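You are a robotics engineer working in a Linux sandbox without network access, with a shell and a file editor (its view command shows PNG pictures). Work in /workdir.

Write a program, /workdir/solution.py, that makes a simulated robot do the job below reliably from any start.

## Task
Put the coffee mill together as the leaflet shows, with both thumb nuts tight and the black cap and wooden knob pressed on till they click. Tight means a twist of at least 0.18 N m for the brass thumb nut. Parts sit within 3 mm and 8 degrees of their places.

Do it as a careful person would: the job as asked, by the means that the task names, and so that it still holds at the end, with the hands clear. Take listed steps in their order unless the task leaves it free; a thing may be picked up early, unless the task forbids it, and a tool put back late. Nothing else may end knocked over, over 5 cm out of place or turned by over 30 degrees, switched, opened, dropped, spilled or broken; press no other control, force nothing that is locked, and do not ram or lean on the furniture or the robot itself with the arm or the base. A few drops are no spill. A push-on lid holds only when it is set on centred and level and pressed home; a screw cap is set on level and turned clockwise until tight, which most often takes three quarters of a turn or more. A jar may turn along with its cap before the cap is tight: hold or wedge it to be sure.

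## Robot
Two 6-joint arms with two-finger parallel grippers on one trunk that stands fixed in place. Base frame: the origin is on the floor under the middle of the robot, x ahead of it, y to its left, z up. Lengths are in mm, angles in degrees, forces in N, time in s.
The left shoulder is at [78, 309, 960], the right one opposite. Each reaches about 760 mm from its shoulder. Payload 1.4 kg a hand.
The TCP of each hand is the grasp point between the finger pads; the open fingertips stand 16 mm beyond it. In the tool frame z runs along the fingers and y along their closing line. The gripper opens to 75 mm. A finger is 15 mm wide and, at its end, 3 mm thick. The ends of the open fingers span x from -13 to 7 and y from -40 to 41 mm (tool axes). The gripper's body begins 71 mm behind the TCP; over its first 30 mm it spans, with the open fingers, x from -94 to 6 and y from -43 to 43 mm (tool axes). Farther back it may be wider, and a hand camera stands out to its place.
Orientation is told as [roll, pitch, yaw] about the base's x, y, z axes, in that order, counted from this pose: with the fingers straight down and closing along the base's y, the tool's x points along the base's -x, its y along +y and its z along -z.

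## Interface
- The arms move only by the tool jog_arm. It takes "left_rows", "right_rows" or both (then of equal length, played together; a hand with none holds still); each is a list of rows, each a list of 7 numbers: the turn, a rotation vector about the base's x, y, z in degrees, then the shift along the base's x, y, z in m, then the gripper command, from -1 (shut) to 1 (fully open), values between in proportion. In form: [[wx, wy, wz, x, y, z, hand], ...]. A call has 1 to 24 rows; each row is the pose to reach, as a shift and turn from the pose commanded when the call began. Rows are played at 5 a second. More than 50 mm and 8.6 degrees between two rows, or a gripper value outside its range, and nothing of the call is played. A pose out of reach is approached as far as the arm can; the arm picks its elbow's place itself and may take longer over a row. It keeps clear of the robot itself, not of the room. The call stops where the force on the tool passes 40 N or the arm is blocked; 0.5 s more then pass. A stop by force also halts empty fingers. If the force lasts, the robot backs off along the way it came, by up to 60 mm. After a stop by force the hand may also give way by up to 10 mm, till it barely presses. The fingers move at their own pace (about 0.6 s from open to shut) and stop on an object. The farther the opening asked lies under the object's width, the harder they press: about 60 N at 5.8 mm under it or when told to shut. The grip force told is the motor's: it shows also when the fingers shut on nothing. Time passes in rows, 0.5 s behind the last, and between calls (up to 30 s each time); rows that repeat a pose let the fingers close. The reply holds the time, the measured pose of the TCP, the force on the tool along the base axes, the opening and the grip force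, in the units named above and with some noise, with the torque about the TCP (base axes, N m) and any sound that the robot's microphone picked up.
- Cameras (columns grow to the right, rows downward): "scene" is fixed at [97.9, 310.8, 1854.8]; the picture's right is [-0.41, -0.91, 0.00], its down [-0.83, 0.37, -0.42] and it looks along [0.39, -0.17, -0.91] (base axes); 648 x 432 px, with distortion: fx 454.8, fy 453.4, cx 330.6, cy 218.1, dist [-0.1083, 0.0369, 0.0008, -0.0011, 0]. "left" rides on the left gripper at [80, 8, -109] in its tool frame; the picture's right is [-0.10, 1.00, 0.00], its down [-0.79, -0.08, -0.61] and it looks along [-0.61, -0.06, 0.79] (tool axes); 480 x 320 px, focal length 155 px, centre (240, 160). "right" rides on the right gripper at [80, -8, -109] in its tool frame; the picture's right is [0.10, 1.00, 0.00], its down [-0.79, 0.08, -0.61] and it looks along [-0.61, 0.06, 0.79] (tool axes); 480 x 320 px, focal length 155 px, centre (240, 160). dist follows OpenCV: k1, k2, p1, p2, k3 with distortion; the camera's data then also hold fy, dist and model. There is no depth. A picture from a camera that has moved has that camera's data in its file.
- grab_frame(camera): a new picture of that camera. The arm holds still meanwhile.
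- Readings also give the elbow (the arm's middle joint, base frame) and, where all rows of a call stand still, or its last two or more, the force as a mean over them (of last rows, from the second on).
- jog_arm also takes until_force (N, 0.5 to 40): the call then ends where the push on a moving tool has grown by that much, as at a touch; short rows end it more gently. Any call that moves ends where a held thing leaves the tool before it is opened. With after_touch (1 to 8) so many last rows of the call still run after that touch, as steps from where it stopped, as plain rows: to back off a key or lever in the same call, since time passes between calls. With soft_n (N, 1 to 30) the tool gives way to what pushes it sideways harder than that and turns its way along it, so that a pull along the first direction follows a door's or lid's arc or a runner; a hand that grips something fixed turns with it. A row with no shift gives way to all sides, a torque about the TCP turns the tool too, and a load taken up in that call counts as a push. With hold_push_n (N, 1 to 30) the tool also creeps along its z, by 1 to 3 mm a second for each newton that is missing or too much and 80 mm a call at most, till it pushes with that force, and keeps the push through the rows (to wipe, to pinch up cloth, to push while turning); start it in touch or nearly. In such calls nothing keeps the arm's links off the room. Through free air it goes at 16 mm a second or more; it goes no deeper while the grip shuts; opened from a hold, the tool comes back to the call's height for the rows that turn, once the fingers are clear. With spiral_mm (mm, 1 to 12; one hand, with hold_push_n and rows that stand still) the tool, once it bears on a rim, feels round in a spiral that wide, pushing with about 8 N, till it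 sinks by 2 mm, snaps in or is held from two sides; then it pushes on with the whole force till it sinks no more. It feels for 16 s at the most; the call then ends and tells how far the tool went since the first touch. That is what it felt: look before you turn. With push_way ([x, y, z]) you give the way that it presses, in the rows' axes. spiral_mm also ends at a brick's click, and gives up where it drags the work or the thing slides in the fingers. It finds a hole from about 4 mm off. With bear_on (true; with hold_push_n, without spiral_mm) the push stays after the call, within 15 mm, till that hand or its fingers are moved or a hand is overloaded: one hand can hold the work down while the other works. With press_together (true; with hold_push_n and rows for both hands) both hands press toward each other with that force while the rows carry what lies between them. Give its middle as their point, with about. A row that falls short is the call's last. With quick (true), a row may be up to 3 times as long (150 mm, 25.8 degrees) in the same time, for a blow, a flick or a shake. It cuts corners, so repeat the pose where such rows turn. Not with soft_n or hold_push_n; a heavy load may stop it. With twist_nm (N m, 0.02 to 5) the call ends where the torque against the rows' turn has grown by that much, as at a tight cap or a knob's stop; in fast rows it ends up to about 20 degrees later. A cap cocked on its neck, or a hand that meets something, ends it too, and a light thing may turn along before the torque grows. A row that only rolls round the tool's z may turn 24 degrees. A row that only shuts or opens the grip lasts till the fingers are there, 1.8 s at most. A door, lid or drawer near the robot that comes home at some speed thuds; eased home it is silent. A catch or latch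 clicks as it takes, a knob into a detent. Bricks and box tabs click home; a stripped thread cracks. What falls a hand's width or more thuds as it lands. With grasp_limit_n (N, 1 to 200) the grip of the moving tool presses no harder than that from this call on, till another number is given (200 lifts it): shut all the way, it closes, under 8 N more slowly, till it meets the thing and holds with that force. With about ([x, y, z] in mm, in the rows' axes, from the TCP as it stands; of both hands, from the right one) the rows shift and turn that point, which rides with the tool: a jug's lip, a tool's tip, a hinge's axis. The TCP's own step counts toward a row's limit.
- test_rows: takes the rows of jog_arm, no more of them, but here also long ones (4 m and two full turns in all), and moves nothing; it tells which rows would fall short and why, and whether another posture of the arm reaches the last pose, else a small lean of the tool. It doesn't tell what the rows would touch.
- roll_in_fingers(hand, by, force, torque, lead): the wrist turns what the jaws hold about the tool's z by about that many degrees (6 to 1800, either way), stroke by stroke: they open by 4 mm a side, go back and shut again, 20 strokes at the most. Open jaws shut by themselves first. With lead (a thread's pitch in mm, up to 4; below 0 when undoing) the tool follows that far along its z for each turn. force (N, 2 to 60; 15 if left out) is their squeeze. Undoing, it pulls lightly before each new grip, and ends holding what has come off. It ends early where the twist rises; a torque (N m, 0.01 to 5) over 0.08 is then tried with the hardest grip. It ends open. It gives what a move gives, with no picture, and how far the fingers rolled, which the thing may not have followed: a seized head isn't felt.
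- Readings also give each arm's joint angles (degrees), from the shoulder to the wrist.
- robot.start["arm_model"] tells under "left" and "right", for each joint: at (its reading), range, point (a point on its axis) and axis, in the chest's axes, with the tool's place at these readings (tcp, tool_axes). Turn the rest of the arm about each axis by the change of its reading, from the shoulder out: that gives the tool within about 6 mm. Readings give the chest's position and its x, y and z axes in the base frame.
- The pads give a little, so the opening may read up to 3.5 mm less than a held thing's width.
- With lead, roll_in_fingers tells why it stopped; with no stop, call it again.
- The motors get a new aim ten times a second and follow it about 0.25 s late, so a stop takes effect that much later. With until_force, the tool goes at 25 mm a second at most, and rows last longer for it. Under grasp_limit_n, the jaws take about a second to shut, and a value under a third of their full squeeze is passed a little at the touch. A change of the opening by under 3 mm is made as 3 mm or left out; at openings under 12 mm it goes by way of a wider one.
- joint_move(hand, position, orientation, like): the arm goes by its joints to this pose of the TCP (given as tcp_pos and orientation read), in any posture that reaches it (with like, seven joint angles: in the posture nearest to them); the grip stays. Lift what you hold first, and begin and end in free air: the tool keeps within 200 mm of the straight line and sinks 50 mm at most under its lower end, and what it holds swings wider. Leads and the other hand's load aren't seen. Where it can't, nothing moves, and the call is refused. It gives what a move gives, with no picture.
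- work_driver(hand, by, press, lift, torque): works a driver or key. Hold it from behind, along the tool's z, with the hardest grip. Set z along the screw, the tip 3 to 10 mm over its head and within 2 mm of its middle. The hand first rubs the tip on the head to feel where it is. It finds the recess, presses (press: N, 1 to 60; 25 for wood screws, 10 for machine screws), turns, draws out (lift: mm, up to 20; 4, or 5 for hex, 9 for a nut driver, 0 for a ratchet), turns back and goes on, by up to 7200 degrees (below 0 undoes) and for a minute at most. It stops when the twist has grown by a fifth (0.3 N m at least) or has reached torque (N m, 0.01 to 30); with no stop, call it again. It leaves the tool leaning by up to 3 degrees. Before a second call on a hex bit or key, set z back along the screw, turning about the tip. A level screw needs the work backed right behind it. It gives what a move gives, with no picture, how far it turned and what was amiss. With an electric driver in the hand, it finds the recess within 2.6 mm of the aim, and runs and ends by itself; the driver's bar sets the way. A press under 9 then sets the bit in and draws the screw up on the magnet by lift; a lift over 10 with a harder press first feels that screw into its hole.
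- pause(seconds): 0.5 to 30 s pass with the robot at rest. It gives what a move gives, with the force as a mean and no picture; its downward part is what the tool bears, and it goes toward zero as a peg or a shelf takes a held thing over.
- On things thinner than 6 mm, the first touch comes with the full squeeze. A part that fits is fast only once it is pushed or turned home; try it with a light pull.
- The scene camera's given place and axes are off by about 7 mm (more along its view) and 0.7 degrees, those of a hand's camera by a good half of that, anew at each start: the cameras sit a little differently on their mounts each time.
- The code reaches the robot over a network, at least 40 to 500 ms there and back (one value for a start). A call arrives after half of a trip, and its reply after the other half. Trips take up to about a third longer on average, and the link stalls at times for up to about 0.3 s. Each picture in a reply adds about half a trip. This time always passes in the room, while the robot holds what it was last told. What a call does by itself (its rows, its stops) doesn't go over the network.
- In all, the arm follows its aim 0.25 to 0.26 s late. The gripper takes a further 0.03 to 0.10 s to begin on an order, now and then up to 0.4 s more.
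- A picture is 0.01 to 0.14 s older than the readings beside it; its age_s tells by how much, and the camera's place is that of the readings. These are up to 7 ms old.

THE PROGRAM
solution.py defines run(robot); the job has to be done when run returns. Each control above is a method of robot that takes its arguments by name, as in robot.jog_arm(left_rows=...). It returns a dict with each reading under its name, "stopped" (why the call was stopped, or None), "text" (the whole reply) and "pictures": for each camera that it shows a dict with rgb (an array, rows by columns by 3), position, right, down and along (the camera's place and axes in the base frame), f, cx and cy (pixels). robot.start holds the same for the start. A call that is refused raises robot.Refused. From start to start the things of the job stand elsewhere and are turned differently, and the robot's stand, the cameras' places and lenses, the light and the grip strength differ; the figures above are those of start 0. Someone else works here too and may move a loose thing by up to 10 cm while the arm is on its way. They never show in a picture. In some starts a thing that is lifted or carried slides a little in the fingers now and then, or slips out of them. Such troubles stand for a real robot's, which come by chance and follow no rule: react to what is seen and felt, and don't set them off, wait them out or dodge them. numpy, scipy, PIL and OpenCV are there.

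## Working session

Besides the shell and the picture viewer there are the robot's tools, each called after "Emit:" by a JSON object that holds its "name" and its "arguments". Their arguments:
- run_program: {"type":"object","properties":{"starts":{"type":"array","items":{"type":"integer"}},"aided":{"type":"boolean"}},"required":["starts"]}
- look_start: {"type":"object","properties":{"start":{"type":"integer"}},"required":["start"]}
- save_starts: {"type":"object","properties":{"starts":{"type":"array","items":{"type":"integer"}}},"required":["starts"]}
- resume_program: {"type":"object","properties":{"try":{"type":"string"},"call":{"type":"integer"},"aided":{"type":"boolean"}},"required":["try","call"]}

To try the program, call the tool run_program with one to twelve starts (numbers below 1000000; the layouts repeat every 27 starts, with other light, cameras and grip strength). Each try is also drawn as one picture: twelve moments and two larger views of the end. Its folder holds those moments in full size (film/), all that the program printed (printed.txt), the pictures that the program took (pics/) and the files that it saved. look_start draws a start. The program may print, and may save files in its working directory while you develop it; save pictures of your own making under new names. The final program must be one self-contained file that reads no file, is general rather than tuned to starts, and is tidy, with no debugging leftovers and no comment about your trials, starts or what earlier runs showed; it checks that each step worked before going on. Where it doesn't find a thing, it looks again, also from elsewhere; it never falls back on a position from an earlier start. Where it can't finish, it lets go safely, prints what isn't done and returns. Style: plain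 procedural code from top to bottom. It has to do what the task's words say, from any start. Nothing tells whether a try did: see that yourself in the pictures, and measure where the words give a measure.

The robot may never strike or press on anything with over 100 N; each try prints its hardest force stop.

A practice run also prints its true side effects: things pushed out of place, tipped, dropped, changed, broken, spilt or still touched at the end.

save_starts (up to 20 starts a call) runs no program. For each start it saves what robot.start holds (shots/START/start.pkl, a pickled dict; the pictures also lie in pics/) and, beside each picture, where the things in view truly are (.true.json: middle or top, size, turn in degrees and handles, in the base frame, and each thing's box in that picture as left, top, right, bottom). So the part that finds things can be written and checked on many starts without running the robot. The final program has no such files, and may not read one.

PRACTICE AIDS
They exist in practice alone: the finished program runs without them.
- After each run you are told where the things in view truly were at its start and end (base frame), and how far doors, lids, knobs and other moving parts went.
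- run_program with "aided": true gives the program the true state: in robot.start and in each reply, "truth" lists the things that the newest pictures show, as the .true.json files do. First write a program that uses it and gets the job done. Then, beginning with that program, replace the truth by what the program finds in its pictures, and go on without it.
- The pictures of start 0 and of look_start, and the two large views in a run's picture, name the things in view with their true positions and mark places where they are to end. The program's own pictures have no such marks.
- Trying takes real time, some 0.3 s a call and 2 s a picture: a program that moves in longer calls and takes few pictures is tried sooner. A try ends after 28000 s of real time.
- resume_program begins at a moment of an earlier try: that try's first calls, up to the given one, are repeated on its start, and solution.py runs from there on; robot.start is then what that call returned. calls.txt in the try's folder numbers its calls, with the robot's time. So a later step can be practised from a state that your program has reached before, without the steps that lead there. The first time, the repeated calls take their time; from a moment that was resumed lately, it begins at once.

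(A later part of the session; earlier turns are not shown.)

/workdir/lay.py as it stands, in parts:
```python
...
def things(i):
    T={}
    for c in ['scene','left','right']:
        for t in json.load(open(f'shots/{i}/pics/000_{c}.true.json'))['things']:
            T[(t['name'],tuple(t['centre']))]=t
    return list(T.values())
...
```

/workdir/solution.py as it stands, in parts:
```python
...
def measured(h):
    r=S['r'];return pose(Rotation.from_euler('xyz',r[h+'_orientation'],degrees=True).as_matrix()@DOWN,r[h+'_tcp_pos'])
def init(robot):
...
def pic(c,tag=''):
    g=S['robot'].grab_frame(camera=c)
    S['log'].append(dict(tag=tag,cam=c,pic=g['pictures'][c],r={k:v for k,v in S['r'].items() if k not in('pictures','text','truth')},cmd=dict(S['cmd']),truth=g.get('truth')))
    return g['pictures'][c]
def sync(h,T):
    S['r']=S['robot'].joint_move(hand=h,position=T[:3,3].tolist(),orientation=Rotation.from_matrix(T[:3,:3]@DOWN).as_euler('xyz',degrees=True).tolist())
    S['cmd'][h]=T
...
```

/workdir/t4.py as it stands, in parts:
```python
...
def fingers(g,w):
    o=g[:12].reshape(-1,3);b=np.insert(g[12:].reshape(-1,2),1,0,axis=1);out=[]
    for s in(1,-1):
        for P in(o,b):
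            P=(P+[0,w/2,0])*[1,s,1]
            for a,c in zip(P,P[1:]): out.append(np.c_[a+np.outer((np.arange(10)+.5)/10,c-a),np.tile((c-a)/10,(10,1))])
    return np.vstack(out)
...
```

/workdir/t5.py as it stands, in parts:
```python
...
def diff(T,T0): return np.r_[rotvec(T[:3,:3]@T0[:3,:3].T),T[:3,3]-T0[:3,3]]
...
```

View /workdir/v/a.png

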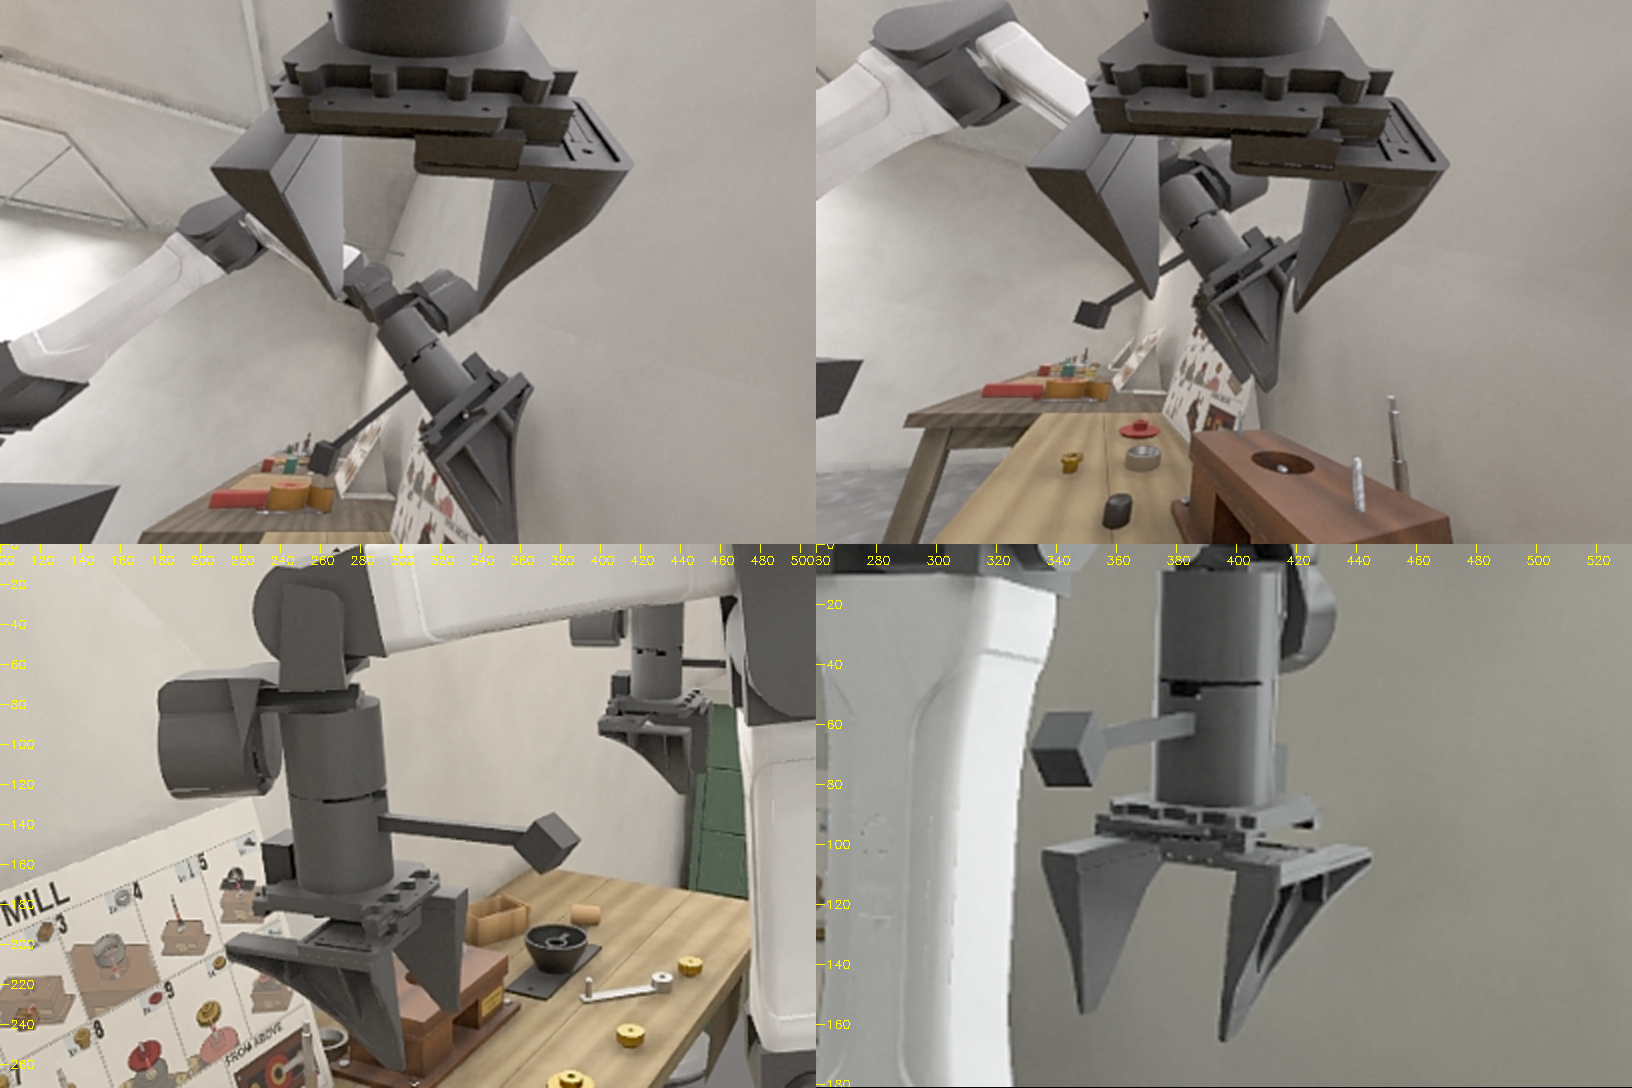

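```bash
cd /workdir && cat > src/a_base.py <<'E'
"""Put the coffee mill together in the order of its leaflet.

The arms first calibrate themselves on the mill's fixed body and survey the table. Each part is then
found by fitting its outline to the hand cameras' pictures, lined up over its place under the eyes
of both hands, lowered, and checked. Lengths are in mm, angles in degrees, poses are 4x4 matrices.
"""
from itertools import product
from types import SimpleNamespace as Record

import cv2
import numpy as np
from scipy.optimize import least_squares
from scipy.spatial.transform import Rotation

HANDS = ("left", "right")
OTHER = {"left": "right", "right": "left"}
TABLE = 740.0
UP = np.array([0.0, 0.0, 1.0])
FINGERS_DOWN = np.diag([-1.0, 1.0, -1.0])

world = Record()


class Trouble(Exception):
    """A step did not work out."""


# ---------------------------------------------------------------- geometry

def unit(v):
    return v / (np.linalg.norm(v, axis=-1, keepdims=True) + 1e-12)


def wrap(angle, period=360.0):
    return (angle + period / 2) % period - period / 2


def heading(v):
    return np.degrees(np.arctan2(v[..., 1], v[..., 0]))


def turn(vector):
    return Rotation.from_rotvec(vector, degrees=True).as_matrix()


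def turn_vector(R):
    return Rotation.from_matrix(R).as_rotvec(degrees=True)


def about(axis, angle):
    """Rotation matrices about the x (0), y (1) or z (2) axis."""
    a = np.radians(angle)
    i, j = (axis + 1) % 3, (axis + 2) % 3
    R = np.zeros(np.shape(a) + (3, 3))
    R[..., axis, axis] = 1
    R[..., i, i] = R[..., j, j] = np.cos(a)
    R[..., j, i], R[..., i, j] = np.sin(a), -np.sin(a)
    return R


def pose(R, p=(0, 0, 0)):
    T = np.zeros(np.broadcast_shapes(np.shape(R)[:-2], np.shape(p)[:-1]) + (4, 4))
    T[..., :3, :3], T[..., :3, 3], T[..., 3, 3] = R, p, 1
    return T


def shift(p):
    return pose(np.eye(3), p)


def raised(T, height):
    return shift(np.multiply.outer(height, UP)) @ T


def inverse(T):
    return np.linalg.inv(T)


def apply(T, points):
    """Points (n, 3) under poses (..., 4, 4) give (..., n, 3); one point gives (..., 3)."""
    points = np.asarray(points, float)
    if points.ndim == 1:
        return T[..., :3, :3] @ points + T[..., :3, 3]
    return points @ np.swapaxes(T[..., :3, :3], -1, -2) + T[..., None, :3, 3]


def nudged(T, step):
    """T turned about its own origin by step[:3] and shifted by step[3:], in base axes."""
    return pose(turn(step[..., :3]) @ T[:3, :3], T[:3, 3] + step[..., 3:])


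def difference(T, origin):
    return np.r_[turn_vector(T[:3, :3] @ origin[:3, :3].T), T[:3, 3] - origin[:3, 3]]


def lean(T):
    return np.degrees(np.arccos(np.clip(T[..., 2, 2], -1, 1)))


def pointing(azimuth, tilt):
    """Tool axes with a level closing line, the fingers tilted from straight down toward azimuth."""
    return about(2, azimuth) @ about(1, -np.asarray(tilt)) @ FINGERS_DOWN


def grid(*axes):
    return np.array(list(product(*axes)), float)


# ---------------------------------------------------------------- arm model

SHOULDER = {"left": np.array([60.0, 300.0, 960.0]), "right": np.array([60.0, -300.0, 960.0])}
LINKS = np.array([264.0, 252.24, 74.0])
SHOULDER_OUT, FOREARM_BEND = 20.0, 13.76
WRIST = np.array([-44.0, 0.0, -166.3])
JOINT_LOW = np.array([-100, -60, 30, -86, -80, -114])
JOINT_HIGH = np.array([100, 110, 168, 86, 80, 114])

# What calibration finds: joint zeros, base shift, sag, backlash and the turn of the camera.
CAL_MEAN = np.r_[np.zeros(9), 0.04, 0.11, 0.33, 0.5, -0.24, -0.08, -0.06, -0.06, -0.16, -0.09, np.zeros(3)]
CAL_SPREAD = np.r_[1, 1, 1, 3, 3, 3, 12, 12, 12, 0.02, 0.04, 0.2, 0.4, [0.08] * 6, [0.4] * 3]


def link_angles(q):
    return np.radians(np.cumsum(q[..., 1:4], -1) - [0, FOREARM_BEND, 0])


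def link_ends(hand, q):
    """Elbow, wrist pitch joint and wrist centre."""
    a, swing = link_angles(q), np.radians(q[..., :1])
    out, up = SHOULDER_OUT + np.cumsum(LINKS * np.sin(a), -1), np.cumsum(LINKS * np.cos(a), -1)
    return SHOULDER[hand] + np.stack([out * np.cos(swing), out * np.sin(swing), up], -1)


def forward(hand, q):
    """Tool pose for the joints swing, shoulder, elbow, wrist pitch, wrist side and roll."""
    R = about(2, q[..., 0]) @ about(1, q[..., 1:4].sum(-1) - 180) @ about(0, q[..., 4])
    R = R @ about(2, q[..., 5]) @ FINGERS_DOWN
    return pose(R, link_ends(hand, q)[..., 2, :] - R @ WRIST)


def joints(hand, T):
    """Joint angles for tool poses; out of reach the elbow comes out straight."""
    w = apply(T, WRIST) - SHOULDER[hand]
    swing = heading(w)
    R = about(2, -swing) @ T[..., :3, :3] @ FINGERS_DOWN
    pitch = np.arctan2(R[..., 0, 2], R[..., 2, 2])
    side, roll = -np.arcsin(np.clip(R[..., 1, 2], -1, 1)), np.arctan2(R[..., 1, 0], R[..., 1, 1])
    upper, fore, wrist = LINKS
    out = np.hypot(w[..., 0], w[..., 1]) - SHOULDER_OUT + wrist * np.sin(pitch)
    up = w[..., 2] + wrist * np.cos(pitch)
    bend = np.arccos(np.clip((out ** 2 + up ** 2 - upper ** 2 - fore ** 2) / (2 * upper * fore), -1, 1))
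    shoulder = np.arctan2(out, up) - np.arctan2(fore * np.sin(bend), upper + fore * np.cos(bend))
    elbow = bend + np.radians(FOREARM_BEND)
    return np.stack([swing, *np.degrees([shoulder, elbow, pitch + np.pi - shoulder - elbow, side, roll])], -1)


def joint_error(cal, q, slack):
    """How far the links lie from the motors' readings."""
    a, side = link_angles(q), np.radians(q[..., 4])
    wrist = 0.6 * np.sin(a[..., 2]) * (1 + np.cos(side))
    elbow = wrist + 5.5 * np.sin(a[..., 1])
    load = np.stack([elbow + 9 * np.sin(a[..., 0]), elbow, wrist, 0.6 * np.sin(side) * np.cos(a[..., 2])], -1)
    error = cal[:6] + cal[13:19] * slack + 0 * q
    error[..., 1:5] += cal[9:13] * load
    return error


def true_pose(hand, cal, q, slack):
    return shift(cal[6:9]) @ forward(hand, q + joint_error(cal, q, slack))


def motor_angles(hand, T, slack=0.0):
    """The readings at which the tool truly stands at T."""
    cal = world.arm[hand].cal
    q = joints(hand, shift(-cal[6:9]) @ T)
    return q - joint_error(cal, q - cal[:6], slack)


def joint_room(hand, T):
    """Degrees left to the nearest joint limit; negative where T is out of reach."""
    q = motor_angles(hand, T)
    return np.minimum(q - JOINT_LOW, JOINT_HIGH - q).min(-1)


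def tool(hand):
    arm = world.arm[hand]
    return true_pose(hand, arm.cal, arm.q, arm.slack)


def read_pose(reply, hand):
    R = Rotation.from_euler("xyz", reply[hand + "_orientation"], degrees=True).as_matrix()
    return pose(R @ FINGERS_DOWN, reply[hand + "_tcp_pos"])


E
cat > src/b_shapes.py <<'E'
# ---------------------------------------------------------------- shapes of the things

def line(a, b, step=2.0):
    """Edge samples: rows of a point and the piece of edge that it stands for."""
    a, b = np.asarray(a, float), np.asarray(b, float)
    n = max(1, round(np.linalg.norm(b - a) / step))
    return np.c_[a + np.outer((np.arange(n) + 0.5) / n, b - a), np.tile((b - a) / n, (n, 1))]


def polygon(corners, step=2.0):
    return np.vstack([line(a, b, step) for a, b in zip(corners, [*corners[1:], corners[0]])])


def circle(radius, centre, R=np.eye(3), step=2.0):
    n = int(2 * np.pi * radius / step) + 6
    spokes = R @ about(2, np.arange(n) * 360 / n)
    return np.c_[centre + radius * spokes[:, :, 0], spokes[:, :, 1] * 2 * np.pi * radius / n]


def hexagon(flats, z):
    return polygon(about(2, np.arange(6) * 60.0) @ [flats / 3 ** 0.5, 0, z], 1.2)


def shape(turned=(), boxes=(), marks=(), step=2.0):
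    """A thing made of turned profiles (x, y, [(radius, z), ...]), boxes and lines on its faces."""
    edges, cones = list(marks), []
    for x, y, profile in turned:
        profile = np.array(profile, float)
        way = unit(np.diff(profile, axis=0))
        sharp = np.r_[True, (way[1:] * way[:-1]).sum(1) < 0.8, True]
        cones += [[x, y, *a, *b] for a, b in zip(profile, profile[1:])]
        edges += [circle(r, [x, y, z], step=step) for r, z in profile[sharp] if r > 0]
    for x0, x1, y0, y1, z0, z1 in boxes:
        corners = [(x0, y0), (x1, y0), (x1, y1), (x0, y1)]
        edges += [polygon([(*c, z) for c in corners], step) for z in (z0, z1)]
        edges += [line((*c, z0), (*c, z1), step) for c in corners]
    edges, cones = np.vstack(edges), np.reshape(cones, (-1, 6))
    middle = (edges[:, :3].min(0) + edges[:, :3].max(0)) / 2
    return Record(edges=edges, cones=cones, walls=cones[cones[:, 5] > cones[:, 3] + 1.5],
                  boxes=np.reshape(boxes, (-1, 3, 2)).astype(float), middle=middle,
                  radius=np.linalg.norm(edges[:, :3] - middle, axis=1).max())


BODY_TOP, STUD_Y, STUD_TOP = 76.7, 74.0, 102.5
SHAPES = {
    "body": shape(
        [(0, y, [(2.8, BODY_TOP), (2.8, STUD_TOP), (0, STUD_TOP)]) for y in (STUD_Y, -STUD_Y)],
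        [(-55.9, 55.9, -115, 115, 0, 8), (-48.8, 48.8, -93.8, 93.8, 53.2, BODY_TOP),
         (-44.6, 44.6, 29.2, 89.7, 8, 53.2), (-44.6, 44.6, -89.7, -29.2, 8, 53.2)],
        [circle(25.4, [0, 0, BODY_TOP]),
         polygon([(-45, -37, 21.2), (-45, -83.4, 21.2), (-45, -83.4, 42), (-45, -37, 42)], 3)]
        + [circle(5.2, [x, y, 9.5]) for x, y in product((-43.1, 43.1), (-103.4, 103.4))], step=3),
    "leaflet": shape([], [(0, 2, -210, 210, 0, 310)], step=6),
    "drawer": shape(
        [], [(-39.5, 39.5, -27.5, 27.5, 0, 39.6), (-47, -40, -27.7, 27.7, 0, 41.2)],
        [polygon([(x, y, 39.6) for x, y in ((-36, -24), (36, -24), (36, 24), (-36, 24))])]
        + [circle(8.1, [x, 0, 21.5], about(1, 90)) for x in (-58, -64.5)]),
    "ring": shape([(0, 0, [(25, 0), (25, 17), (20.7, 17), (17.5, 8)])]),
    "spindle": shape([(0, 0, [(0, 0), (16.3, 0), (8.7, 21), (5.4, 21), (5.4, 79.5), (4.2, 79.5),
                              (4.2, 118), (3.2, 118), (3.2, 130.5), (0, 130.5)])]),
    "hopper": shape(
        [(0, 0, [(22.4, 3.8), (39.8, 35.3), (39.8, 45.3), (36.5, 45.3), (36.5, 36), (19, 3.8)]),
         (0, 0, [(13.5, 26), (13.5, 36.4), (9.1, 36.4)])],
        [(-88, 88, -28, 28, 0, 3.8)],
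        [circle(3.7, [x, 0, 3.8]) for x in (STUD_Y, -STUD_Y)]
        + [line([14 * s, y, 36.4], [34 * s, y, 36.4]) for s, y in product((1, -1), (4, -4))]),
    "nut": shape([(0, 0, [(0, 0), (8.7, 0), (8.7, 5.4), (14.6, 5.4), (14.6, 17.2), (0, 17.2)])],
                 marks=[circle(2.7, [0, 0, 17.2])]),
    "bush": shape([(0, 0, [(0, 0), (8.7, 0), (8.7, 12), (13.3, 12), (13.3, 17.3), (0, 17.3)])],
                  marks=[circle(6.1, [0, 0, 17.3])]),
    "lid": shape([(0, 0, [(0, 0), (35, 0), (35, 4), (39.7, 4), (39.7, 7.3), (14.7, 8.3), (14.7, 22), (0, 22)])],
                 marks=[circle(7, [0, 0, 22])]),
    "dial": shape([(0, 0, [(0, 0), (23.5, 0), (23.5, 8), (11.8, 8), (11.8, 17.1), (0, 17.1)])],
                  marks=[hexagon(8.2, 17.1)]),
    "crank": shape([(0, 0, [(0, 0), (12.5, 0), (12.5, 15.8), (0, 15.8)]),
                    (95, 0, [(3.8, 5), (3.8, 28.4), (0, 28.9)])],
                   [(10, 104, -7.9, 7.9, 0, 4.9)], [hexagon(8.4, 15.8)]),
    "cap": shape([(0, 0, [(0, 0), (12.7, 0), (12.7, 15), (10.8, 19), (0, 19)])]),
    "knob": shape([(0, 0, [(0, 0), (13.9, 0.4), (13.9, 35.4), (11.6, 39.1), (0, 39.1)])],
                  marks=[circle(4, [0, 0, 0])]),
}


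def thing(name, kind, T):
    """state is one of fixed, loose, held and fitted."""
    return Record(name=name, kind=kind, shape=SHAPES[kind], T=T, state="loose")


def outline(form, eye):
    """Edge samples of a shape together with its silhouette as seen from eye."""
    edges = [form.edges]
    for x, y, r0, z0, r1, z1 in form.walls:
        cosine = (r0 + (r1 - r0) * (eye[2] - z0) / (z1 - z0)) / (np.hypot(eye[0] - x, eye[1] - y) + 1e-9)
        if abs(cosine) < 1:
            for a in np.arctan2(eye[1] - y, eye[0] - x) + np.array([1, -1]) * np.arccos(cosine):
                edges.append(line(*[[x + r * np.cos(a), y + r * np.sin(a), z] for r, z in ((r0, z0), (r1, z1))]))
    return np.vstack(edges)


def hidden_by(item, points, eye):
    """Which points have the item between themselves and the eye."""
    to_item, form = inverse(item.T), item.shape
    P = apply(to_item, points)
    D = apply(to_item, eye) - P
    far = np.linalg.norm(D, axis=1, keepdims=True)
    D = D / far + 1e-9
    near = np.linalg.norm(np.cross(form.middle - P, D), axis=1) < form.radius + 1
    if not near.any():
        return near
    P, D, far = P[near], D[near], far[near]
    hit = np.zeros(len(P), bool)
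    for box in form.boxes:
        t = (box - P[:, :, None]) / D[:, :, None]
        enter, leave = t.min(2).max(1), t.max(2).min(1)
        hit |= (leave > enter + 0.2) & (leave > 1) & (enter < far[:, 0])
    x, y, r0, z0, r1, z1 = form.cones.T
    height = np.where(z1 == z0, 1e-3, z1 - z0)
    px, py, pz, slope = P[:, :1] - x, P[:, 1:2] - y, P[:, 2:] - z0, (r1 - r0) / height
    r, dr = r0 + slope * pz, slope * D[:, 2:]
    a, b = D[:, :1] ** 2 + D[:, 1:2] ** 2 - dr ** 2, px * D[:, :1] + py * D[:, 1:2] - r * dr
    root = b * b - a * (px ** 2 + py ** 2 - r ** 2)
    for sign in (1, -1):
        t = (sign * np.sqrt(np.abs(root)) - b) / a
        along = (pz + t * D[:, 2:]) / height
        hit |= ((root > 0) & (t > 1) & (t < far) & (along >= 0) & (along <= 1)).any(1)
    near[near] = hit
    return near


def distance_to(item, points):
    """Distance of points (..., 3) from an item, whose hollows count as filled."""
    to_item, form = inverse(item.T), item.shape
    local = points @ to_item[:3, :3].T + to_item[:3, 3]
    distance = np.linalg.norm(local - form.middle, axis=-1) - form.radius
    near = distance < 70
    P = local[near]
    beyond = [np.maximum(box[:, 0] - P, P - box[:, 1]) for box in form.boxes]
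    beyond += [np.c_[np.hypot(P[:, 0] - x, P[:, 1] - y) - np.interp(P[:, 2], (z0, z1), (r0, r1)),
                     np.maximum(z0 - P[:, 2], P[:, 2] - z1)] for x, y, r0, z0, r1, z1 in form.walls]
    distance[near] = np.min([np.linalg.norm(np.maximum(b, 0), axis=1) + np.minimum(b.max(1), 0) for b in beyond], 0)
    return distance


E
cat > src/c_motion.py <<'E'
# ---------------------------------------------------------------- keeping clear

# Balls (x, y, z, radius) in the tool frame that cover one finger and the rest of the hand.
FINGER_BALLS = np.array([
    (5.5, 1.2, 13.5, 2), (-1, 1.2, 13.5, 2), (5, 2, 6, 2.5), (-8, 2, 6, 2.5), (-1, 2, 4, 2.5),
    (4.5, 2.5, -2, 3), (-14, 2.5, -2, 3), (-5, 3, -5, 3), (4, 3.5, -12, 4), (-20, 3.5, -12, 4),
    (-8, 4, -16, 5), (2, 6, -24, 6), (-26, 5, -24, 6), (0, 9, -37, 9), (-17, 8, -33, 9), (-35, 7, -38, 9),
    (-3, 13, -57, 14), (-26, 12, -54, 14), (-50, 10, -54, 12), (-70, 10, -62, 11), (-86, 10, -66, 10)])
HAND_BALLS = np.array(
    [(x, y, -83, 17) for x, y in product((-8, -32, -56, -80), (-29, 0, 29))]
    + [(-44, 0, z, 34) for z in (-110, -140, -175)]
    + [(-80, 0, -110, 20), (10, 0, -119, 10), (35, 0, -119, 12), (60, 0, -119, 13)])
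CAMERA_BALL = {"left": (88, 9, -119, 19), "right": (88, -9, -119, 19)}
CHEST = Record(shape=shape(boxes=[(-200, 175, -470, 470, 780, 900)], step=100), T=np.eye(4))


def balls(hand, T, opening, load=None):
    """Centres and radii of balls round the forearm, the hand and its load (part, pose in the tool)."""
    finger = FINGER_BALLS + [0, opening / 2, 0, 0]
    local = np.vstack([finger, finger * [1, -1, 1, 1], HAND_BALLS, CAMERA_BALL[hand]])
    if load:
        points = apply(load[1], outline(load[0].shape, np.array([1e3, 0, 0]))[::5, :3])
        local = np.vstack([local, np.c_[points, np.zeros(len(points))]])
    q = joints(hand, T)
    elbow, pitch_joint, wrist = np.moveaxis(link_ends(hand, q), -2, 0)
    motor = wrist + 62 * (about(2, q[..., 0]) @ about(1, q[..., 1:4].sum(-1) - 180))[..., 0]
    links = np.stack([motor] + [pitch_joint + k * (elbow - pitch_joint) for k in (0, 0.2, 0.4, 0.7)], -2)
    return np.concatenate([apply(T, local[:, :3]), links], -2), np.r_[local[:, 3], [42] * 5]


def clearance(hand, T, opening, load=None, ignore=(), table=True, other_arm=True):
    """Least distance between the arm at poses T and everything known in the room."""
    centres, radii = balls(hand, T, opening, load)
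    gaps = [distance_to(item, centres) - (6 if item.kind == "leaflet" else 0) for item in world.things.values()
            if item.state != "held" and item.name not in ignore]
    gaps += [distance_to(CHEST, centres), world.wall - centres[..., 0]]
    if table:
        gaps.append(centres[..., 2] - TABLE)
    gap = (np.min(gaps, 0) - radii).min(-1)
    if other_arm:
        other = world.arm[OTHER[hand]]
        for centre, radius in zip(*balls(OTHER[hand], tool(OTHER[hand]), other.opening)):
            gap = np.minimum(gap, (np.linalg.norm(centres - centre, axis=-1) - radii).min(-1) - radius - 15)
        if other.load:
            gap = np.minimum(gap, (distance_to(other.load[0], centres) - radii).min(-1) - 10)
    return gap


# ---------------------------------------------------------------- moving

# How far each joint trails its command, going down and going up; refined while the arm moves.
JOINT_LAG = np.array([[-0.3, -1.4, -1.0, -0.55, -0.65, -0.6], [0.3, 1.3, 0.5, 0.6, 0.65, 0.6]])


def take_readings(reply):
    world.reply = reply
    for hand, arm in world.arm.items():
        q = joints(hand, read_pose(reply, hand))
        arm.slack = np.clip(arm.slack + (q - arm.q) / 0.2, -1, 1)
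        arm.q, arm.width = q, reply[hand + "_gripper_width"]
        if arm.load:
            arm.load[0].T = tool(hand) @ arm.load[1]


def hold_still(hand):
    """Command the pose that the arm is at, so that the commanded pose is known again."""
    position, orientation = (world.reply[hand + key] for key in ("_tcp_pos", "_orientation"))
    world.arm[hand].command = world.arm[hand].q
    take_readings(world.robot.joint_move(hand=hand, position=position, orientation=orientation))


def play(hand, commands, **options):
    """Send joint commands as rows, splitting steps that are too long for one row."""
    arm = world.arm[hand]
    steps = [arm.command]
    for q in commands:
        step = difference(forward(hand, q), forward(hand, steps[-1]))
        pieces = int(max(np.linalg.norm(step[:3]) / 8, np.linalg.norm(step[3:]) / 46)) + 1
        steps += list(np.linspace(steps[-1], q, pieces + 1)[1:])
    for first in range(1, len(steps), 24):
        batch, origin = steps[first:first + 24], forward(hand, arm.command)
        rows = [[*(difference(forward(hand, q), origin) / [1, 1, 1, 1e3, 1e3, 1e3]).tolist(),
                 float(np.clip(arm.opening / 37.5 - 1, -1, 1))] for q in batch]
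        take_readings(world.robot.jog_arm(**{hand + "_rows": rows}, **options))
        arm.command = batch[-1]
        if world.reply["stopped"]:
            reason = world.reply["stopped"]
            hold_still(hand)
            raise Trouble(f"the {hand} arm was stopped: {reason}")


def set_fingers(hand, opening, force=200):
    arm = world.arm[hand]
    arm.opening = opening
    play(hand, [arm.command] * 3, grasp_limit_n=force)


def follow(hand, poses, rest=2):
    """Lead the tool through true poses, commanding each joint ahead by what friction holds back."""
    arm = world.arm[hand]
    wanted = motor_angles(hand, np.asarray(poses))
    way, commands = np.zeros(6), []
    for q, step in zip(wanted, np.diff(np.vstack([arm.q + arm.cal[13:19] * arm.slack, wanted]), axis=0)):
        way = np.clip(way + step / 0.25, -1, 1)
        commands.append(q - arm.cal[13:19] * way + np.abs(way) * np.where(way > 0, arm.lag[1], arm.lag[0]))
    play(hand, commands + commands[-1:] * rest)
    lag = arm.command - arm.q
    for j in np.flatnonzero((np.abs(step) > 0.5) & (lag * way > 0)):
        arm.slack[j] = way[j]
        if rest and np.all(np.abs(lag) < 2.5 * np.abs(JOINT_LAG).max(0)):
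            arm.lag[int(way[j] > 0), j] += 0.15 * (lag[j] - arm.lag[int(way[j] > 0), j])


def straight(start, end, step=30.0):
    change = difference(end, start)
    n = int(max(np.linalg.norm(change[:3]) / 7, np.linalg.norm(change[3:]) / step)) + 1
    return nudged(start, np.outer(np.arange(1, n + 1) / n, change))


def swing(hand, start, end):
    """Poses from start to end on an arc about the shoulder."""
    frames = [pose(about(2, heading(T[:3, 3] - SHOULDER[hand])), SHOULDER[hand]) for T in (start, end)]
    a, b = inverse(frames[0]) @ start, inverse(frames[1]) @ end
    roll = [joints(hand, T)[5] for T in (start, end)]
    a, b = a @ pose(about(2, roll[0])), b @ pose(about(2, roll[1]))
    change, sweep = difference(b, a), difference(frames[1], frames[0])
    n = int(max(np.linalg.norm(change[:3]) / 6, np.linalg.norm(change[3:]) / 30, abs(sweep[2]) / 3.5,
                abs(roll[1] - roll[0]) / 7)) + 1
    k = np.arange(1, n + 1) / n
    spin = pose(about(2, -roll[0] - k * (roll[1] - roll[0])))
    return nudged(frames[0], np.outer(k, sweep)) @ nudged(a, np.outer(k, change)) @ spin


def route(hand, end):
    """The lowest path to end that stays in reach and clear of everything, or None."""
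    arm, start = world.arm[hand], tool(hand)
    opening = max(arm.opening, arm.width)
    ends = np.array([start, end])
    at_ends = clearance(hand, ends, opening, arm.load)
    least_room = min(0, joint_room(hand, ends).min()) - 1
    for inward, height in product((0, 50, 110, 180), (0, 820, 860, 900, 940, 980, 1020, 1060)):
        vias = []
        for T in ends:
            out = (T[:3, 3] - SHOULDER[hand]) * [1, 1, 0]
            back = np.clip(np.linalg.norm(out) - 280, 0, inward)
            vias.append(shift(max(height - T[2, 3], 0) * UP - back * unit(out)) @ T)
        path = np.concatenate([straight(start, vias[0]), swing(hand, *vias), straight(vias[1], end)])
        if joint_room(hand, path).min() < least_room:
            continue
        from_ends = np.linalg.norm(path[:, None, :3, 3] - ends[:, :3, 3], axis=2)
        needed = np.minimum((at_ends - 2 + 0.12 * from_ends).min(1), 22)
        if np.all(clearance(hand, path, opening, arm.load) > needed):
            return path
    return None


def travel(hand, end):
    path = route(hand, end)
    if path is None:
        raise Trouble(f"the {hand} arm has no clear way")
    follow(hand, path, rest=3)


def park(hand):
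    azimuth = 25 if hand == "left" else -25
    travel(hand, pose(pointing(azimuth, 10), SHOULDER[hand] + about(2, azimuth) @ [250, 0, 30]))


E
cat > src/d_vision.py <<'E'
# ---------------------------------------------------------------- pictures

# Corners of one finger in the tool frame: its outer edge, the far edge of its pad, and its root.
FINGER_OUTER = np.array([(7.5, 1.9, 14.4), (7.4, 7.2, -13.4), (8.2, 21.9, -50.4)])
FINGER_INNER = np.array([(-2, 0, 15.1), (-15.6, 0, 0.3), (-40.4, 0, -38.4)])
FINGER_ROOT = np.array([(7.5, 0, -65), (8.5, 26, -65), (-88, 0, -65), (-88, 16, -65)])
EDGE_STEP = 0.12


def project(view, points):
    local = (points - view.T[:3, 3]) @ view.T[:3, :3]
    return view.f * local[..., :2] / np.maximum(local[..., 2:], 1e-3) + view.centre


def sample(image, pixels):
    flat = np.clip(pixels, -9, 9999).reshape(-1, 2).astype(np.float32)
    padded = np.vstack([flat, np.zeros((1000 - len(flat) % 1000, 2), np.float32)])
    values = cv2.remap(image, padded.reshape(-1, 1000, 2), None, cv2.INTER_LINEAR, borderMode=cv2.BORDER_REPLICATE)
    return values.reshape(len(padded), -1)[:len(flat)].reshape(pixels.shape[:-1] + image.shape[2:])


def camera_mount(hand, cal):
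    """The camera's pose in the tool frame; calibration turns it about the fingertips."""
    return pose(turn(cal[19:22])) @ world.arm[hand].mount


def mask_hands(view):
    """Mark the pixels that show either hand, and the picture's border."""
    mask = np.zeros(view.tone.shape[:2], np.uint8)
    for hand, arm in world.arm.items():
        own = hand == view.hand
        T = view.T @ inverse(camera_mount(hand, arm.cal)) if own else tool(hand)
        tip = np.vstack([FINGER_OUTER[:2], FINGER_INNER[:2], (7.5, 0, 15.5), (7.5, 0, -13.4)])
        shaft = np.vstack([FINGER_OUTER[1:], FINGER_INNER[1:], FINGER_ROOT[:2], tip[-1]])
        root = np.vstack([FINGER_OUTER[2], FINGER_INNER[2], FINGER_ROOT])
        hulls = [(h + [0, arm.width / 2, 0]) * [1, side, 1] for h in (tip, shaft, root) for side in (1, -1)]
        hulls += [grid((-94, 8), (-45, 45), (-63, -100)), grid((-74, -14), (-30, 30), (-100, -150))]
        for hull in hulls:
            corners = apply(T, hull)
            if ((corners - view.T[:3, 3]) @ view.T[:3, 2]).min() > 5:
                rim = cv2.convexHull(project(view, corners).round().astype(np.int32))
                cv2.fillConvexPoly(mask, rim, 1)
                cv2.polylines(mask, [rim], True, 1, 4 if own else 7)
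    mask[:2] = mask[-2:] = mask[:, :2] = mask[:, -2:] = 1
    view.mask = mask.astype(np.float32)


def place_camera(view):
    cal = world.arm[view.hand].cal
    view.T = view.expected = true_pose(view.hand, cal, view.q, view.slack) @ camera_mount(view.hand, cal)


def camera_pose(picture):
    R = np.c_[picture["right"], picture["down"], picture["along"]]
    return pose(Rotation.from_matrix(R).as_matrix(), picture["position"])


def look(hand):
    """A hand camera's picture as log brightness, redness and yellowness, with its gradients."""
    arm, picture = world.arm[hand], world.robot.grab_frame(camera=hand)["pictures"][hand]
    logs = np.log(cv2.GaussianBlur(picture["rgb"].astype(np.float32), (0, 0), 0.6) + 25)
    tone = logs @ np.array([[0.3, 0.6, 0.1], [1.2, -1.2, 0], [0.4, 0.4, -0.8]], np.float32).T
    gx, gy = (cv2.Sobel(tone, cv2.CV_32F, dx, 1 - dx) / 5 for dx in (1, 0))
    view = Record(hand=hand, f=picture["f"], centre=np.array([picture["cx"], picture["cy"]]) - 0.5, tone=tone,
                  slopes=np.dstack([(gx * gx).sum(2), (gx * gy).sum(2), (gy * gy).sum(2)]),
                  q=joints(hand, camera_pose(picture) @ inverse(arm.told_mount)), slack=arm.slack.copy())
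    place_camera(view)
    mask_hands(view)
    return view


# ---------------------------------------------------------------- fitting outlines to pictures

def in_picture(view, edges):
    """Edge samples in base axes with their pixels, their normals there and their weights."""
    points = edges[:, :3]
    pixels = project(view, points)
    along = project(view, points + edges[:, 3:]) - pixels
    return Record(points=points, pixels=pixels, normals=unit(along)[:, ::-1] * [1, -1],
                  weights=np.minimum(np.linalg.norm(along, axis=1) / 3, 1))


def visible_edges(view, item, among=None, masked=True):
    """The item's edge samples that neither it, the other things nor the hands hide."""
    eye = view.T[:3, 3]
    edges = outline(item.shape, apply(inverse(item.T), eye))
    edges = np.c_[apply(item.T, edges[:, :3]), edges[:, 3:] @ item.T[:3, :3].T]
    edges = edges[(edges[:, :3] - eye) @ view.T[:3, 2] > 15]
    if masked:
        edges = edges[sample(view.mask, project(view, edges[:, :3])) == 0]
    others = [t for t in (world.things.values() if among is None else among) if t.name != item.name]
    for other in [item] + others:
        edges = edges[~hidden_by(other, edges[:, :3], eye)]
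    return in_picture(view, edges)


def match(view, pixels, normals, reach):
    """Offset along each normal to the likeliest edge within reach, and how clear that edge is."""
    s = np.arange(-reach - 1.5, reach + 1.6, 0.5)
    across, along = pixels[:, None] + s[:, None] * normals[:, None], (normals[:, ::-1] * [1, -1])[:, None]
    profile = sum(sample(view.tone, across + k * along) for k in (-1, 0, 1)) / 3
    slope = np.linalg.norm(profile[:, 3:] - profile[:, :-3], axis=2)
    before, peak, after = slope[:, :-2], slope[:, 1:-1], slope[:, 2:]
    offset = s[1:-4] + 0.75 + np.clip(0.25 * (before - after) / np.minimum(before - 2 * peak + after, -1e-6), -1, 1)
    clear = np.where((peak >= before) & (peak > after), peak ** 2 / (peak ** 2 + EDGE_STEP ** 2), 0)
    best = np.arange(len(pixels)), np.argmax(clear / (1 + (2 * offset / reach) ** 2), 1)
    return offset[best], clear[best]


def edge_terms(view, edges, points, pivot, reach):
    """Normal equations for a nudge of the points about pivot, and the weight of matched edges."""
    offset, clear = match(view, project(view, points), edges.normals, reach)
    local = (points - view.T[:3, 3]) @ view.T[:3, :3]
    depth = -(edges.normals * local[:, :2]).sum(1) / local[:, 2]
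    G = (np.c_[edges.normals, depth] * view.f / local[:, 2:]) @ view.T[:3, :3].T
    J = np.c_[np.radians(np.cross(points - pivot, G)), G]
    weights = edges.weights * clear / (1 + (4 * offset / reach) ** 2)
    weighted = J.T * weights / (reach / 3) ** 2
    return weighted @ J, weighted @ offset, weights.sum()


def firmness(turn_spread, shift_spread):
    return np.diag(np.r_[np.ones(3) / turn_spread, np.ones(3) / shift_spread] ** 2)


def fit(views, item, prior, reaches=(4, 3, 3, 2, 2, 2), expected=None, among=None):
    """Move the item till its edges lie on the pictures'; prior is its firmness at the expected pose.

    Sets item.score, the share of its edges that were found, and item.seen, their number.
    """
    expected = item.T if expected is None else expected
    for k, reach in enumerate(reaches):
        if k % 3 == 0:
            start, seen = item.T, [(v, visible_edges(v, item, among)) for v in views]
        H, b, found = np.zeros((6, 6)), np.zeros(6), 0.0
        for view, edges in seen:
            terms = edge_terms(view, edges, apply(item.T @ inverse(start), edges.points), item.T[:3, 3], reach)
            H, b, found = H + terms[0], b + terms[1], found + terms[2]
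        item.T = nudged(item.T, np.linalg.solve(H + prior, b - prior @ difference(item.T, expected)))
    item.seen, item.firm = sum(edges.weights.sum() for _, edges in seen), H
    item.score = found / (item.seen + 3)
    return item.score


def edge_response(view, pixels, normals):
    xx, xy, yy = np.moveaxis(sample(view.slopes, pixels), -1, 0)
    across = xx * normals[:, 0] ** 2 + 2 * xy * normals[:, 0] * normals[:, 1] + yy * normals[:, 1] ** 2
    return np.maximum(3 * across - 2 * (xx + yy), 0) / (xx + yy + EDGE_STEP ** 2)


def sweep(views, item, shifts):
    """How well the item's edges meet the pictures' for each of many shifts."""
    found, total = np.zeros(len(shifts)), np.full(len(shifts), 5.0)
    for view in views:
        edges = visible_edges(view, item, among=(), masked=False)
        few = slice(None, None, len(edges.points) // 150 + 1)
        pixels = project(view, edges.points[few] + shifts[:, None])
        weights = (1 - sample(view.mask, pixels)) * edges.weights[few] * few.step
        found += (edge_response(view, pixels, edges.normals[few]) * weights).sum(1)
        total += 0.75 * weights.sum(1) + 0.25 * edges.weights.sum()
    return found / total


def search(views, item, prior, span, step, tries=3):
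    """Fit the item from the best few places within span (x, y, z) of where it is expected."""
    expected = item.T
    shifts = grid(*[step * np.arange(-int(s / step), int(s / step) + 1) for s in span])
    scores, results = sweep(views, item, shifts), []
    for _ in range(tries):
        best = shifts[np.argmax(scores)]
        scores[np.linalg.norm(shifts - best, axis=1) < 2.5 * step] = -1
        item.T = shift(best) @ expected
        fit(views, item, prior, expected=expected)
        results.append(dict(vars(item)))
    vars(item).update(max(results, key=lambda r: r["score"]))
    return item.score


def anchor(view):
    """Correct a view's camera pose by the body's edges."""
    body = world.things["body"]
    seen = Record(**vars(body))
    lever = np.eye(6)
    lever[3:, :3] = np.radians(np.cross(np.eye(3), view.T[:3, 3] - body.T[:3, 3])).T
    fit([view], seen, lever.T @ firmness(0.3, 1.5) @ lever, (6, 5, 4, 3, 2, 2))
    if seen.score > 0.25:
        view.T = body.T @ inverse(seen.T) @ view.T
    return view


# ---------------------------------------------------------------- calibration

def calibrate_mount(hand, views, widths):
    """Find where the camera sits on the hand from the outline of the fingers."""
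    arm, seen = world.arm[hand], []
    for view, width in zip(views, widths):
        lines = [(c + [0, width / 2, 0]) * [1, s, 1] for c in (FINGER_OUTER, FINGER_INNER) for s in (1, -1)]
        camera = Record(**{**vars(view), "T": arm.told_mount})
        seen.append((camera, in_picture(camera, np.vstack([line(a, b) for c in lines for a, b in zip(c, c[1:])]))))
    shifts = grid(*[np.arange(-12, 12.1, 1.5)] * 3)
    offset = shifts[np.argmax(sum(edge_response(v, project(v, e.points + shifts[:, None]), e.normals) @ e.weights
                                  for v, e in seen))]
    for reach in (3, 3, 2, 2, 2, 2):
        H, b, _ = map(sum, zip(*[edge_terms(v, e, e.points + offset, 0, reach) for v, e in seen]))
        offset = offset + np.linalg.solve(H[3:, 3:] + np.eye(3), b[3:])
    arm.mount = shift(-offset) @ arm.told_mount


def calibrate_arms(sightings):
    """Fit both arms' error models and the body's place to sightings (view, body as seen in it)."""
    n, body = len(CAL_MEAN), world.things["body"]
    terms = []
    for view, seen in sightings:
        lever = np.eye(6)
        lever[3:, :3] = np.radians(np.cross(np.eye(3), seen.camera[:3, 3] - seen.T[:3, 3])).T
        spread = lever @ inverse(seen.firm + 1e-3 * np.eye(6)) @ lever.T + inverse(firmness(0.12, 0.5))
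        terms.append((view, inverse(seen.T) @ seen.camera, np.linalg.cholesky(inverse(spread)).T))

    def unpack(x):
        cals = {hand: CAL_MEAN + CAL_SPREAD * x[k * n:(k + 1) * n] for k, hand in enumerate(HANDS)}
        return cals, pose(about(2, x[-1]), [x[-3], x[-2], TABLE])

    def residuals(x):
        cals, T = unpack(x)
        return np.concatenate([x[:2 * n]] + [
            scale @ difference(T @ camera, true_pose(v.hand, cals[v.hand], v.q, v.slack)
                               @ camera_mount(v.hand, cals[v.hand])) for v, camera, scale in terms])

    start = [(world.arm[hand].cal - CAL_MEAN) / CAL_SPREAD for hand in HANDS]
    start = np.r_[start[0], start[1], body.T[:2, 3], heading(body.T[:3, 0])]
    cals, body.T = unpack(least_squares(residuals, start, loss="soft_l1", f_scale=2, max_nfev=12, ftol=1e-3).x)
    for hand in HANDS:
        world.arm[hand].cal = cals[hand]


def start_up(robot):
    world.robot, world.things, world.arm, world.wall = robot, {}, {}, np.inf
    for hand in HANDS:
        T = read_pose(robot.start, hand)
        mount = inverse(T) @ camera_pose(robot.start["pictures"][hand])
        world.arm[hand] = Record(q=joints(hand, T), slack=np.zeros(6), cal=CAL_MEAN, lag=JOINT_LAG.copy(),
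                                 told_mount=mount, mount=mount, opening=75.0, load=None)
    take_readings(robot.start)
    for hand in HANDS:
        hold_still(hand)


E
cat > src/dev.py <<'E'
import pickle, time, traceback, copy
np.set_printoptions(precision=2,suppress=True,linewidth=200)
LOG=[]
class Spy:
    def __init__(s,r): s.r=r;s.start=r.start;s.Refused=r.Refused;s.n=0;s.truth=r.start.get('truth');s.pic=None
    def __getattr__(s,k):
        def f(**kw):
            s.n+=1;o=getattr(s.r,k)(**kw)
            if k=='grab_frame': s.truth=o.get('truth');s.pic=o['pictures'][kw['camera']]
            for key in o:
                if 'sound' in key or 'heard' in key: print('   SOUND',s.n,o[key])
            return o
        return f
def snapshot():
    w={k:v for k,v in vars(world).items() if k not in('robot','reply','views')}
    memo={id(s):n for n,s in SHAPES.items()}
    if 'table' in w: memo[id(w['table'])]=w['table']
    return copy.deepcopy(w,memo)
def restore(w):
    vars(world).update(copy.deepcopy(w))
    for t in world.things.values(): t.shape=SHAPES[t.kind]
_look=look
def look(hand):
    w=snapshot();v=_look(hand)
    LOG.append(dict(hand=hand,pic=world.robot.pic,w=w,truth=world.robot.truth,n=world.robot.n,by=[f.name for f in traceback.extract_stack()[-4:-1]]));v.i=len(LOG)-1
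    return v
def savelog(): pickle.dump(LOG,open('log.pkl','wb'))
E
cat > src/ex3.py <<'E'
def run(robot):
    start_up(Spy(robot))
    for h in HANDS: park(h)
    for h,s in (('left',1),('right',-1)):
        for az,r,z,tilt,op in [(30,250,990,12,75),(0,250,990,12,40),(-25,280,1000,22,75),(-50,300,1000,25,40)]:
            world.arm[h].opening=op
            travel(h,pose(pointing(az*s*0.7,tilt),SHOULDER[h]*[1,1,0]+about(2,az*s)@[r,0,z]));look(h)
        park(h)
    LOG.append(dict(hand='scene',pic=world.robot.grab_frame(camera='scene')['pictures']['scene'],truth=world.robot.truth))
    savelog()
E
cat src/[a-d]_*.py src/dev.py src/ex3.py > solution.py; python3 -c "
exec(open('solution.py').read())
q=np.array([10,30,90,20,10,30.]);print(joints('left',forward('left',q)))"
```

```text
[10. 30. 90. 20. 10. 30.]
```

Emit:
{"name": "run_program", "arguments": {"starts": [0], "aided": true}}

```text
start 0: the program ran to its end; ended at 54 s after 25 calls; force stops 0; side effects: none; picture: runs/008_start0/film.png
truly, at the start (base frame, mm): grounds drawer middle [523.0, -332.0, 761.0], turned -16.0 degrees; ring burr middle [524.0, 345.0, 749.0], turned 86.0 degrees; burr spindle middle [683.0, 69.0, 806.0], turned -53.0 degrees; bean hopper middle [420.0, -49.0, 763.0], turned -48.0 degrees; brass bush middle [432.0, 346.0, 749.0], turned 161.0 degrees; hopper lid middle [545.0, 497.0, 752.0], turned 77.0 degrees; grind dial middle [452.0, 112.0, 749.0], turned 45.0 degrees; mill crank middle [567.0, -209.0, 755.0], turned -157.0 degrees; brass thumb nut middle [659.0, -200.0, 749.0], turned 104.0 degrees; brass thumb nut middle [539.0, -133.0, 749.0], turned 80.0 degrees; black spindle cap middle [477.0, 217.0, 750.0], turned -174.0 degrees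; wooden crank knob middle [426.0, -208.0, 754.0], turned 67.0 degrees; leaflet middle [679.0, 456.0, 888.0], turned -93.0 degrees
truly, at the end (base frame, mm): grounds drawer middle [523.0, -332.0, 761.0], turned -16.0 degrees; ring burr middle [524.0, 345.0, 749.0], turned 86.0 degrees; burr spindle middle [683.0, 69.0, 806.0], turned -53.0 degrees; bean hopper middle [420.0, -49.0, 763.0], turned -48.0 degrees; brass bush middle [432.0, 346.0, 749.0], turned 161.0 degrees; hopper lid middle [545.0, 497.0, 752.0], turned 77.0 degrees; grind dial middle [452.0, 112.0, 749.0], turned 45.0 degrees; mill crank middle [567.0, -209.0, 755.0], turned -157.0 degrees; brass thumb nut middle [659.0, -200.0, 749.0], turned 104.0 degrees; brass thumb nut middle [539.0, -133.0, 749.0], turned 80.0 degrees; black spindle cap middle [477.0, 217.0, 750.0], turned -174.0 degrees; wooden crank knob middle [426.0, -208.0, 754.0], turned 67.0 degrees; leaflet middle [679.0, 456.0, 888.0], turned -93.0 degrees
```

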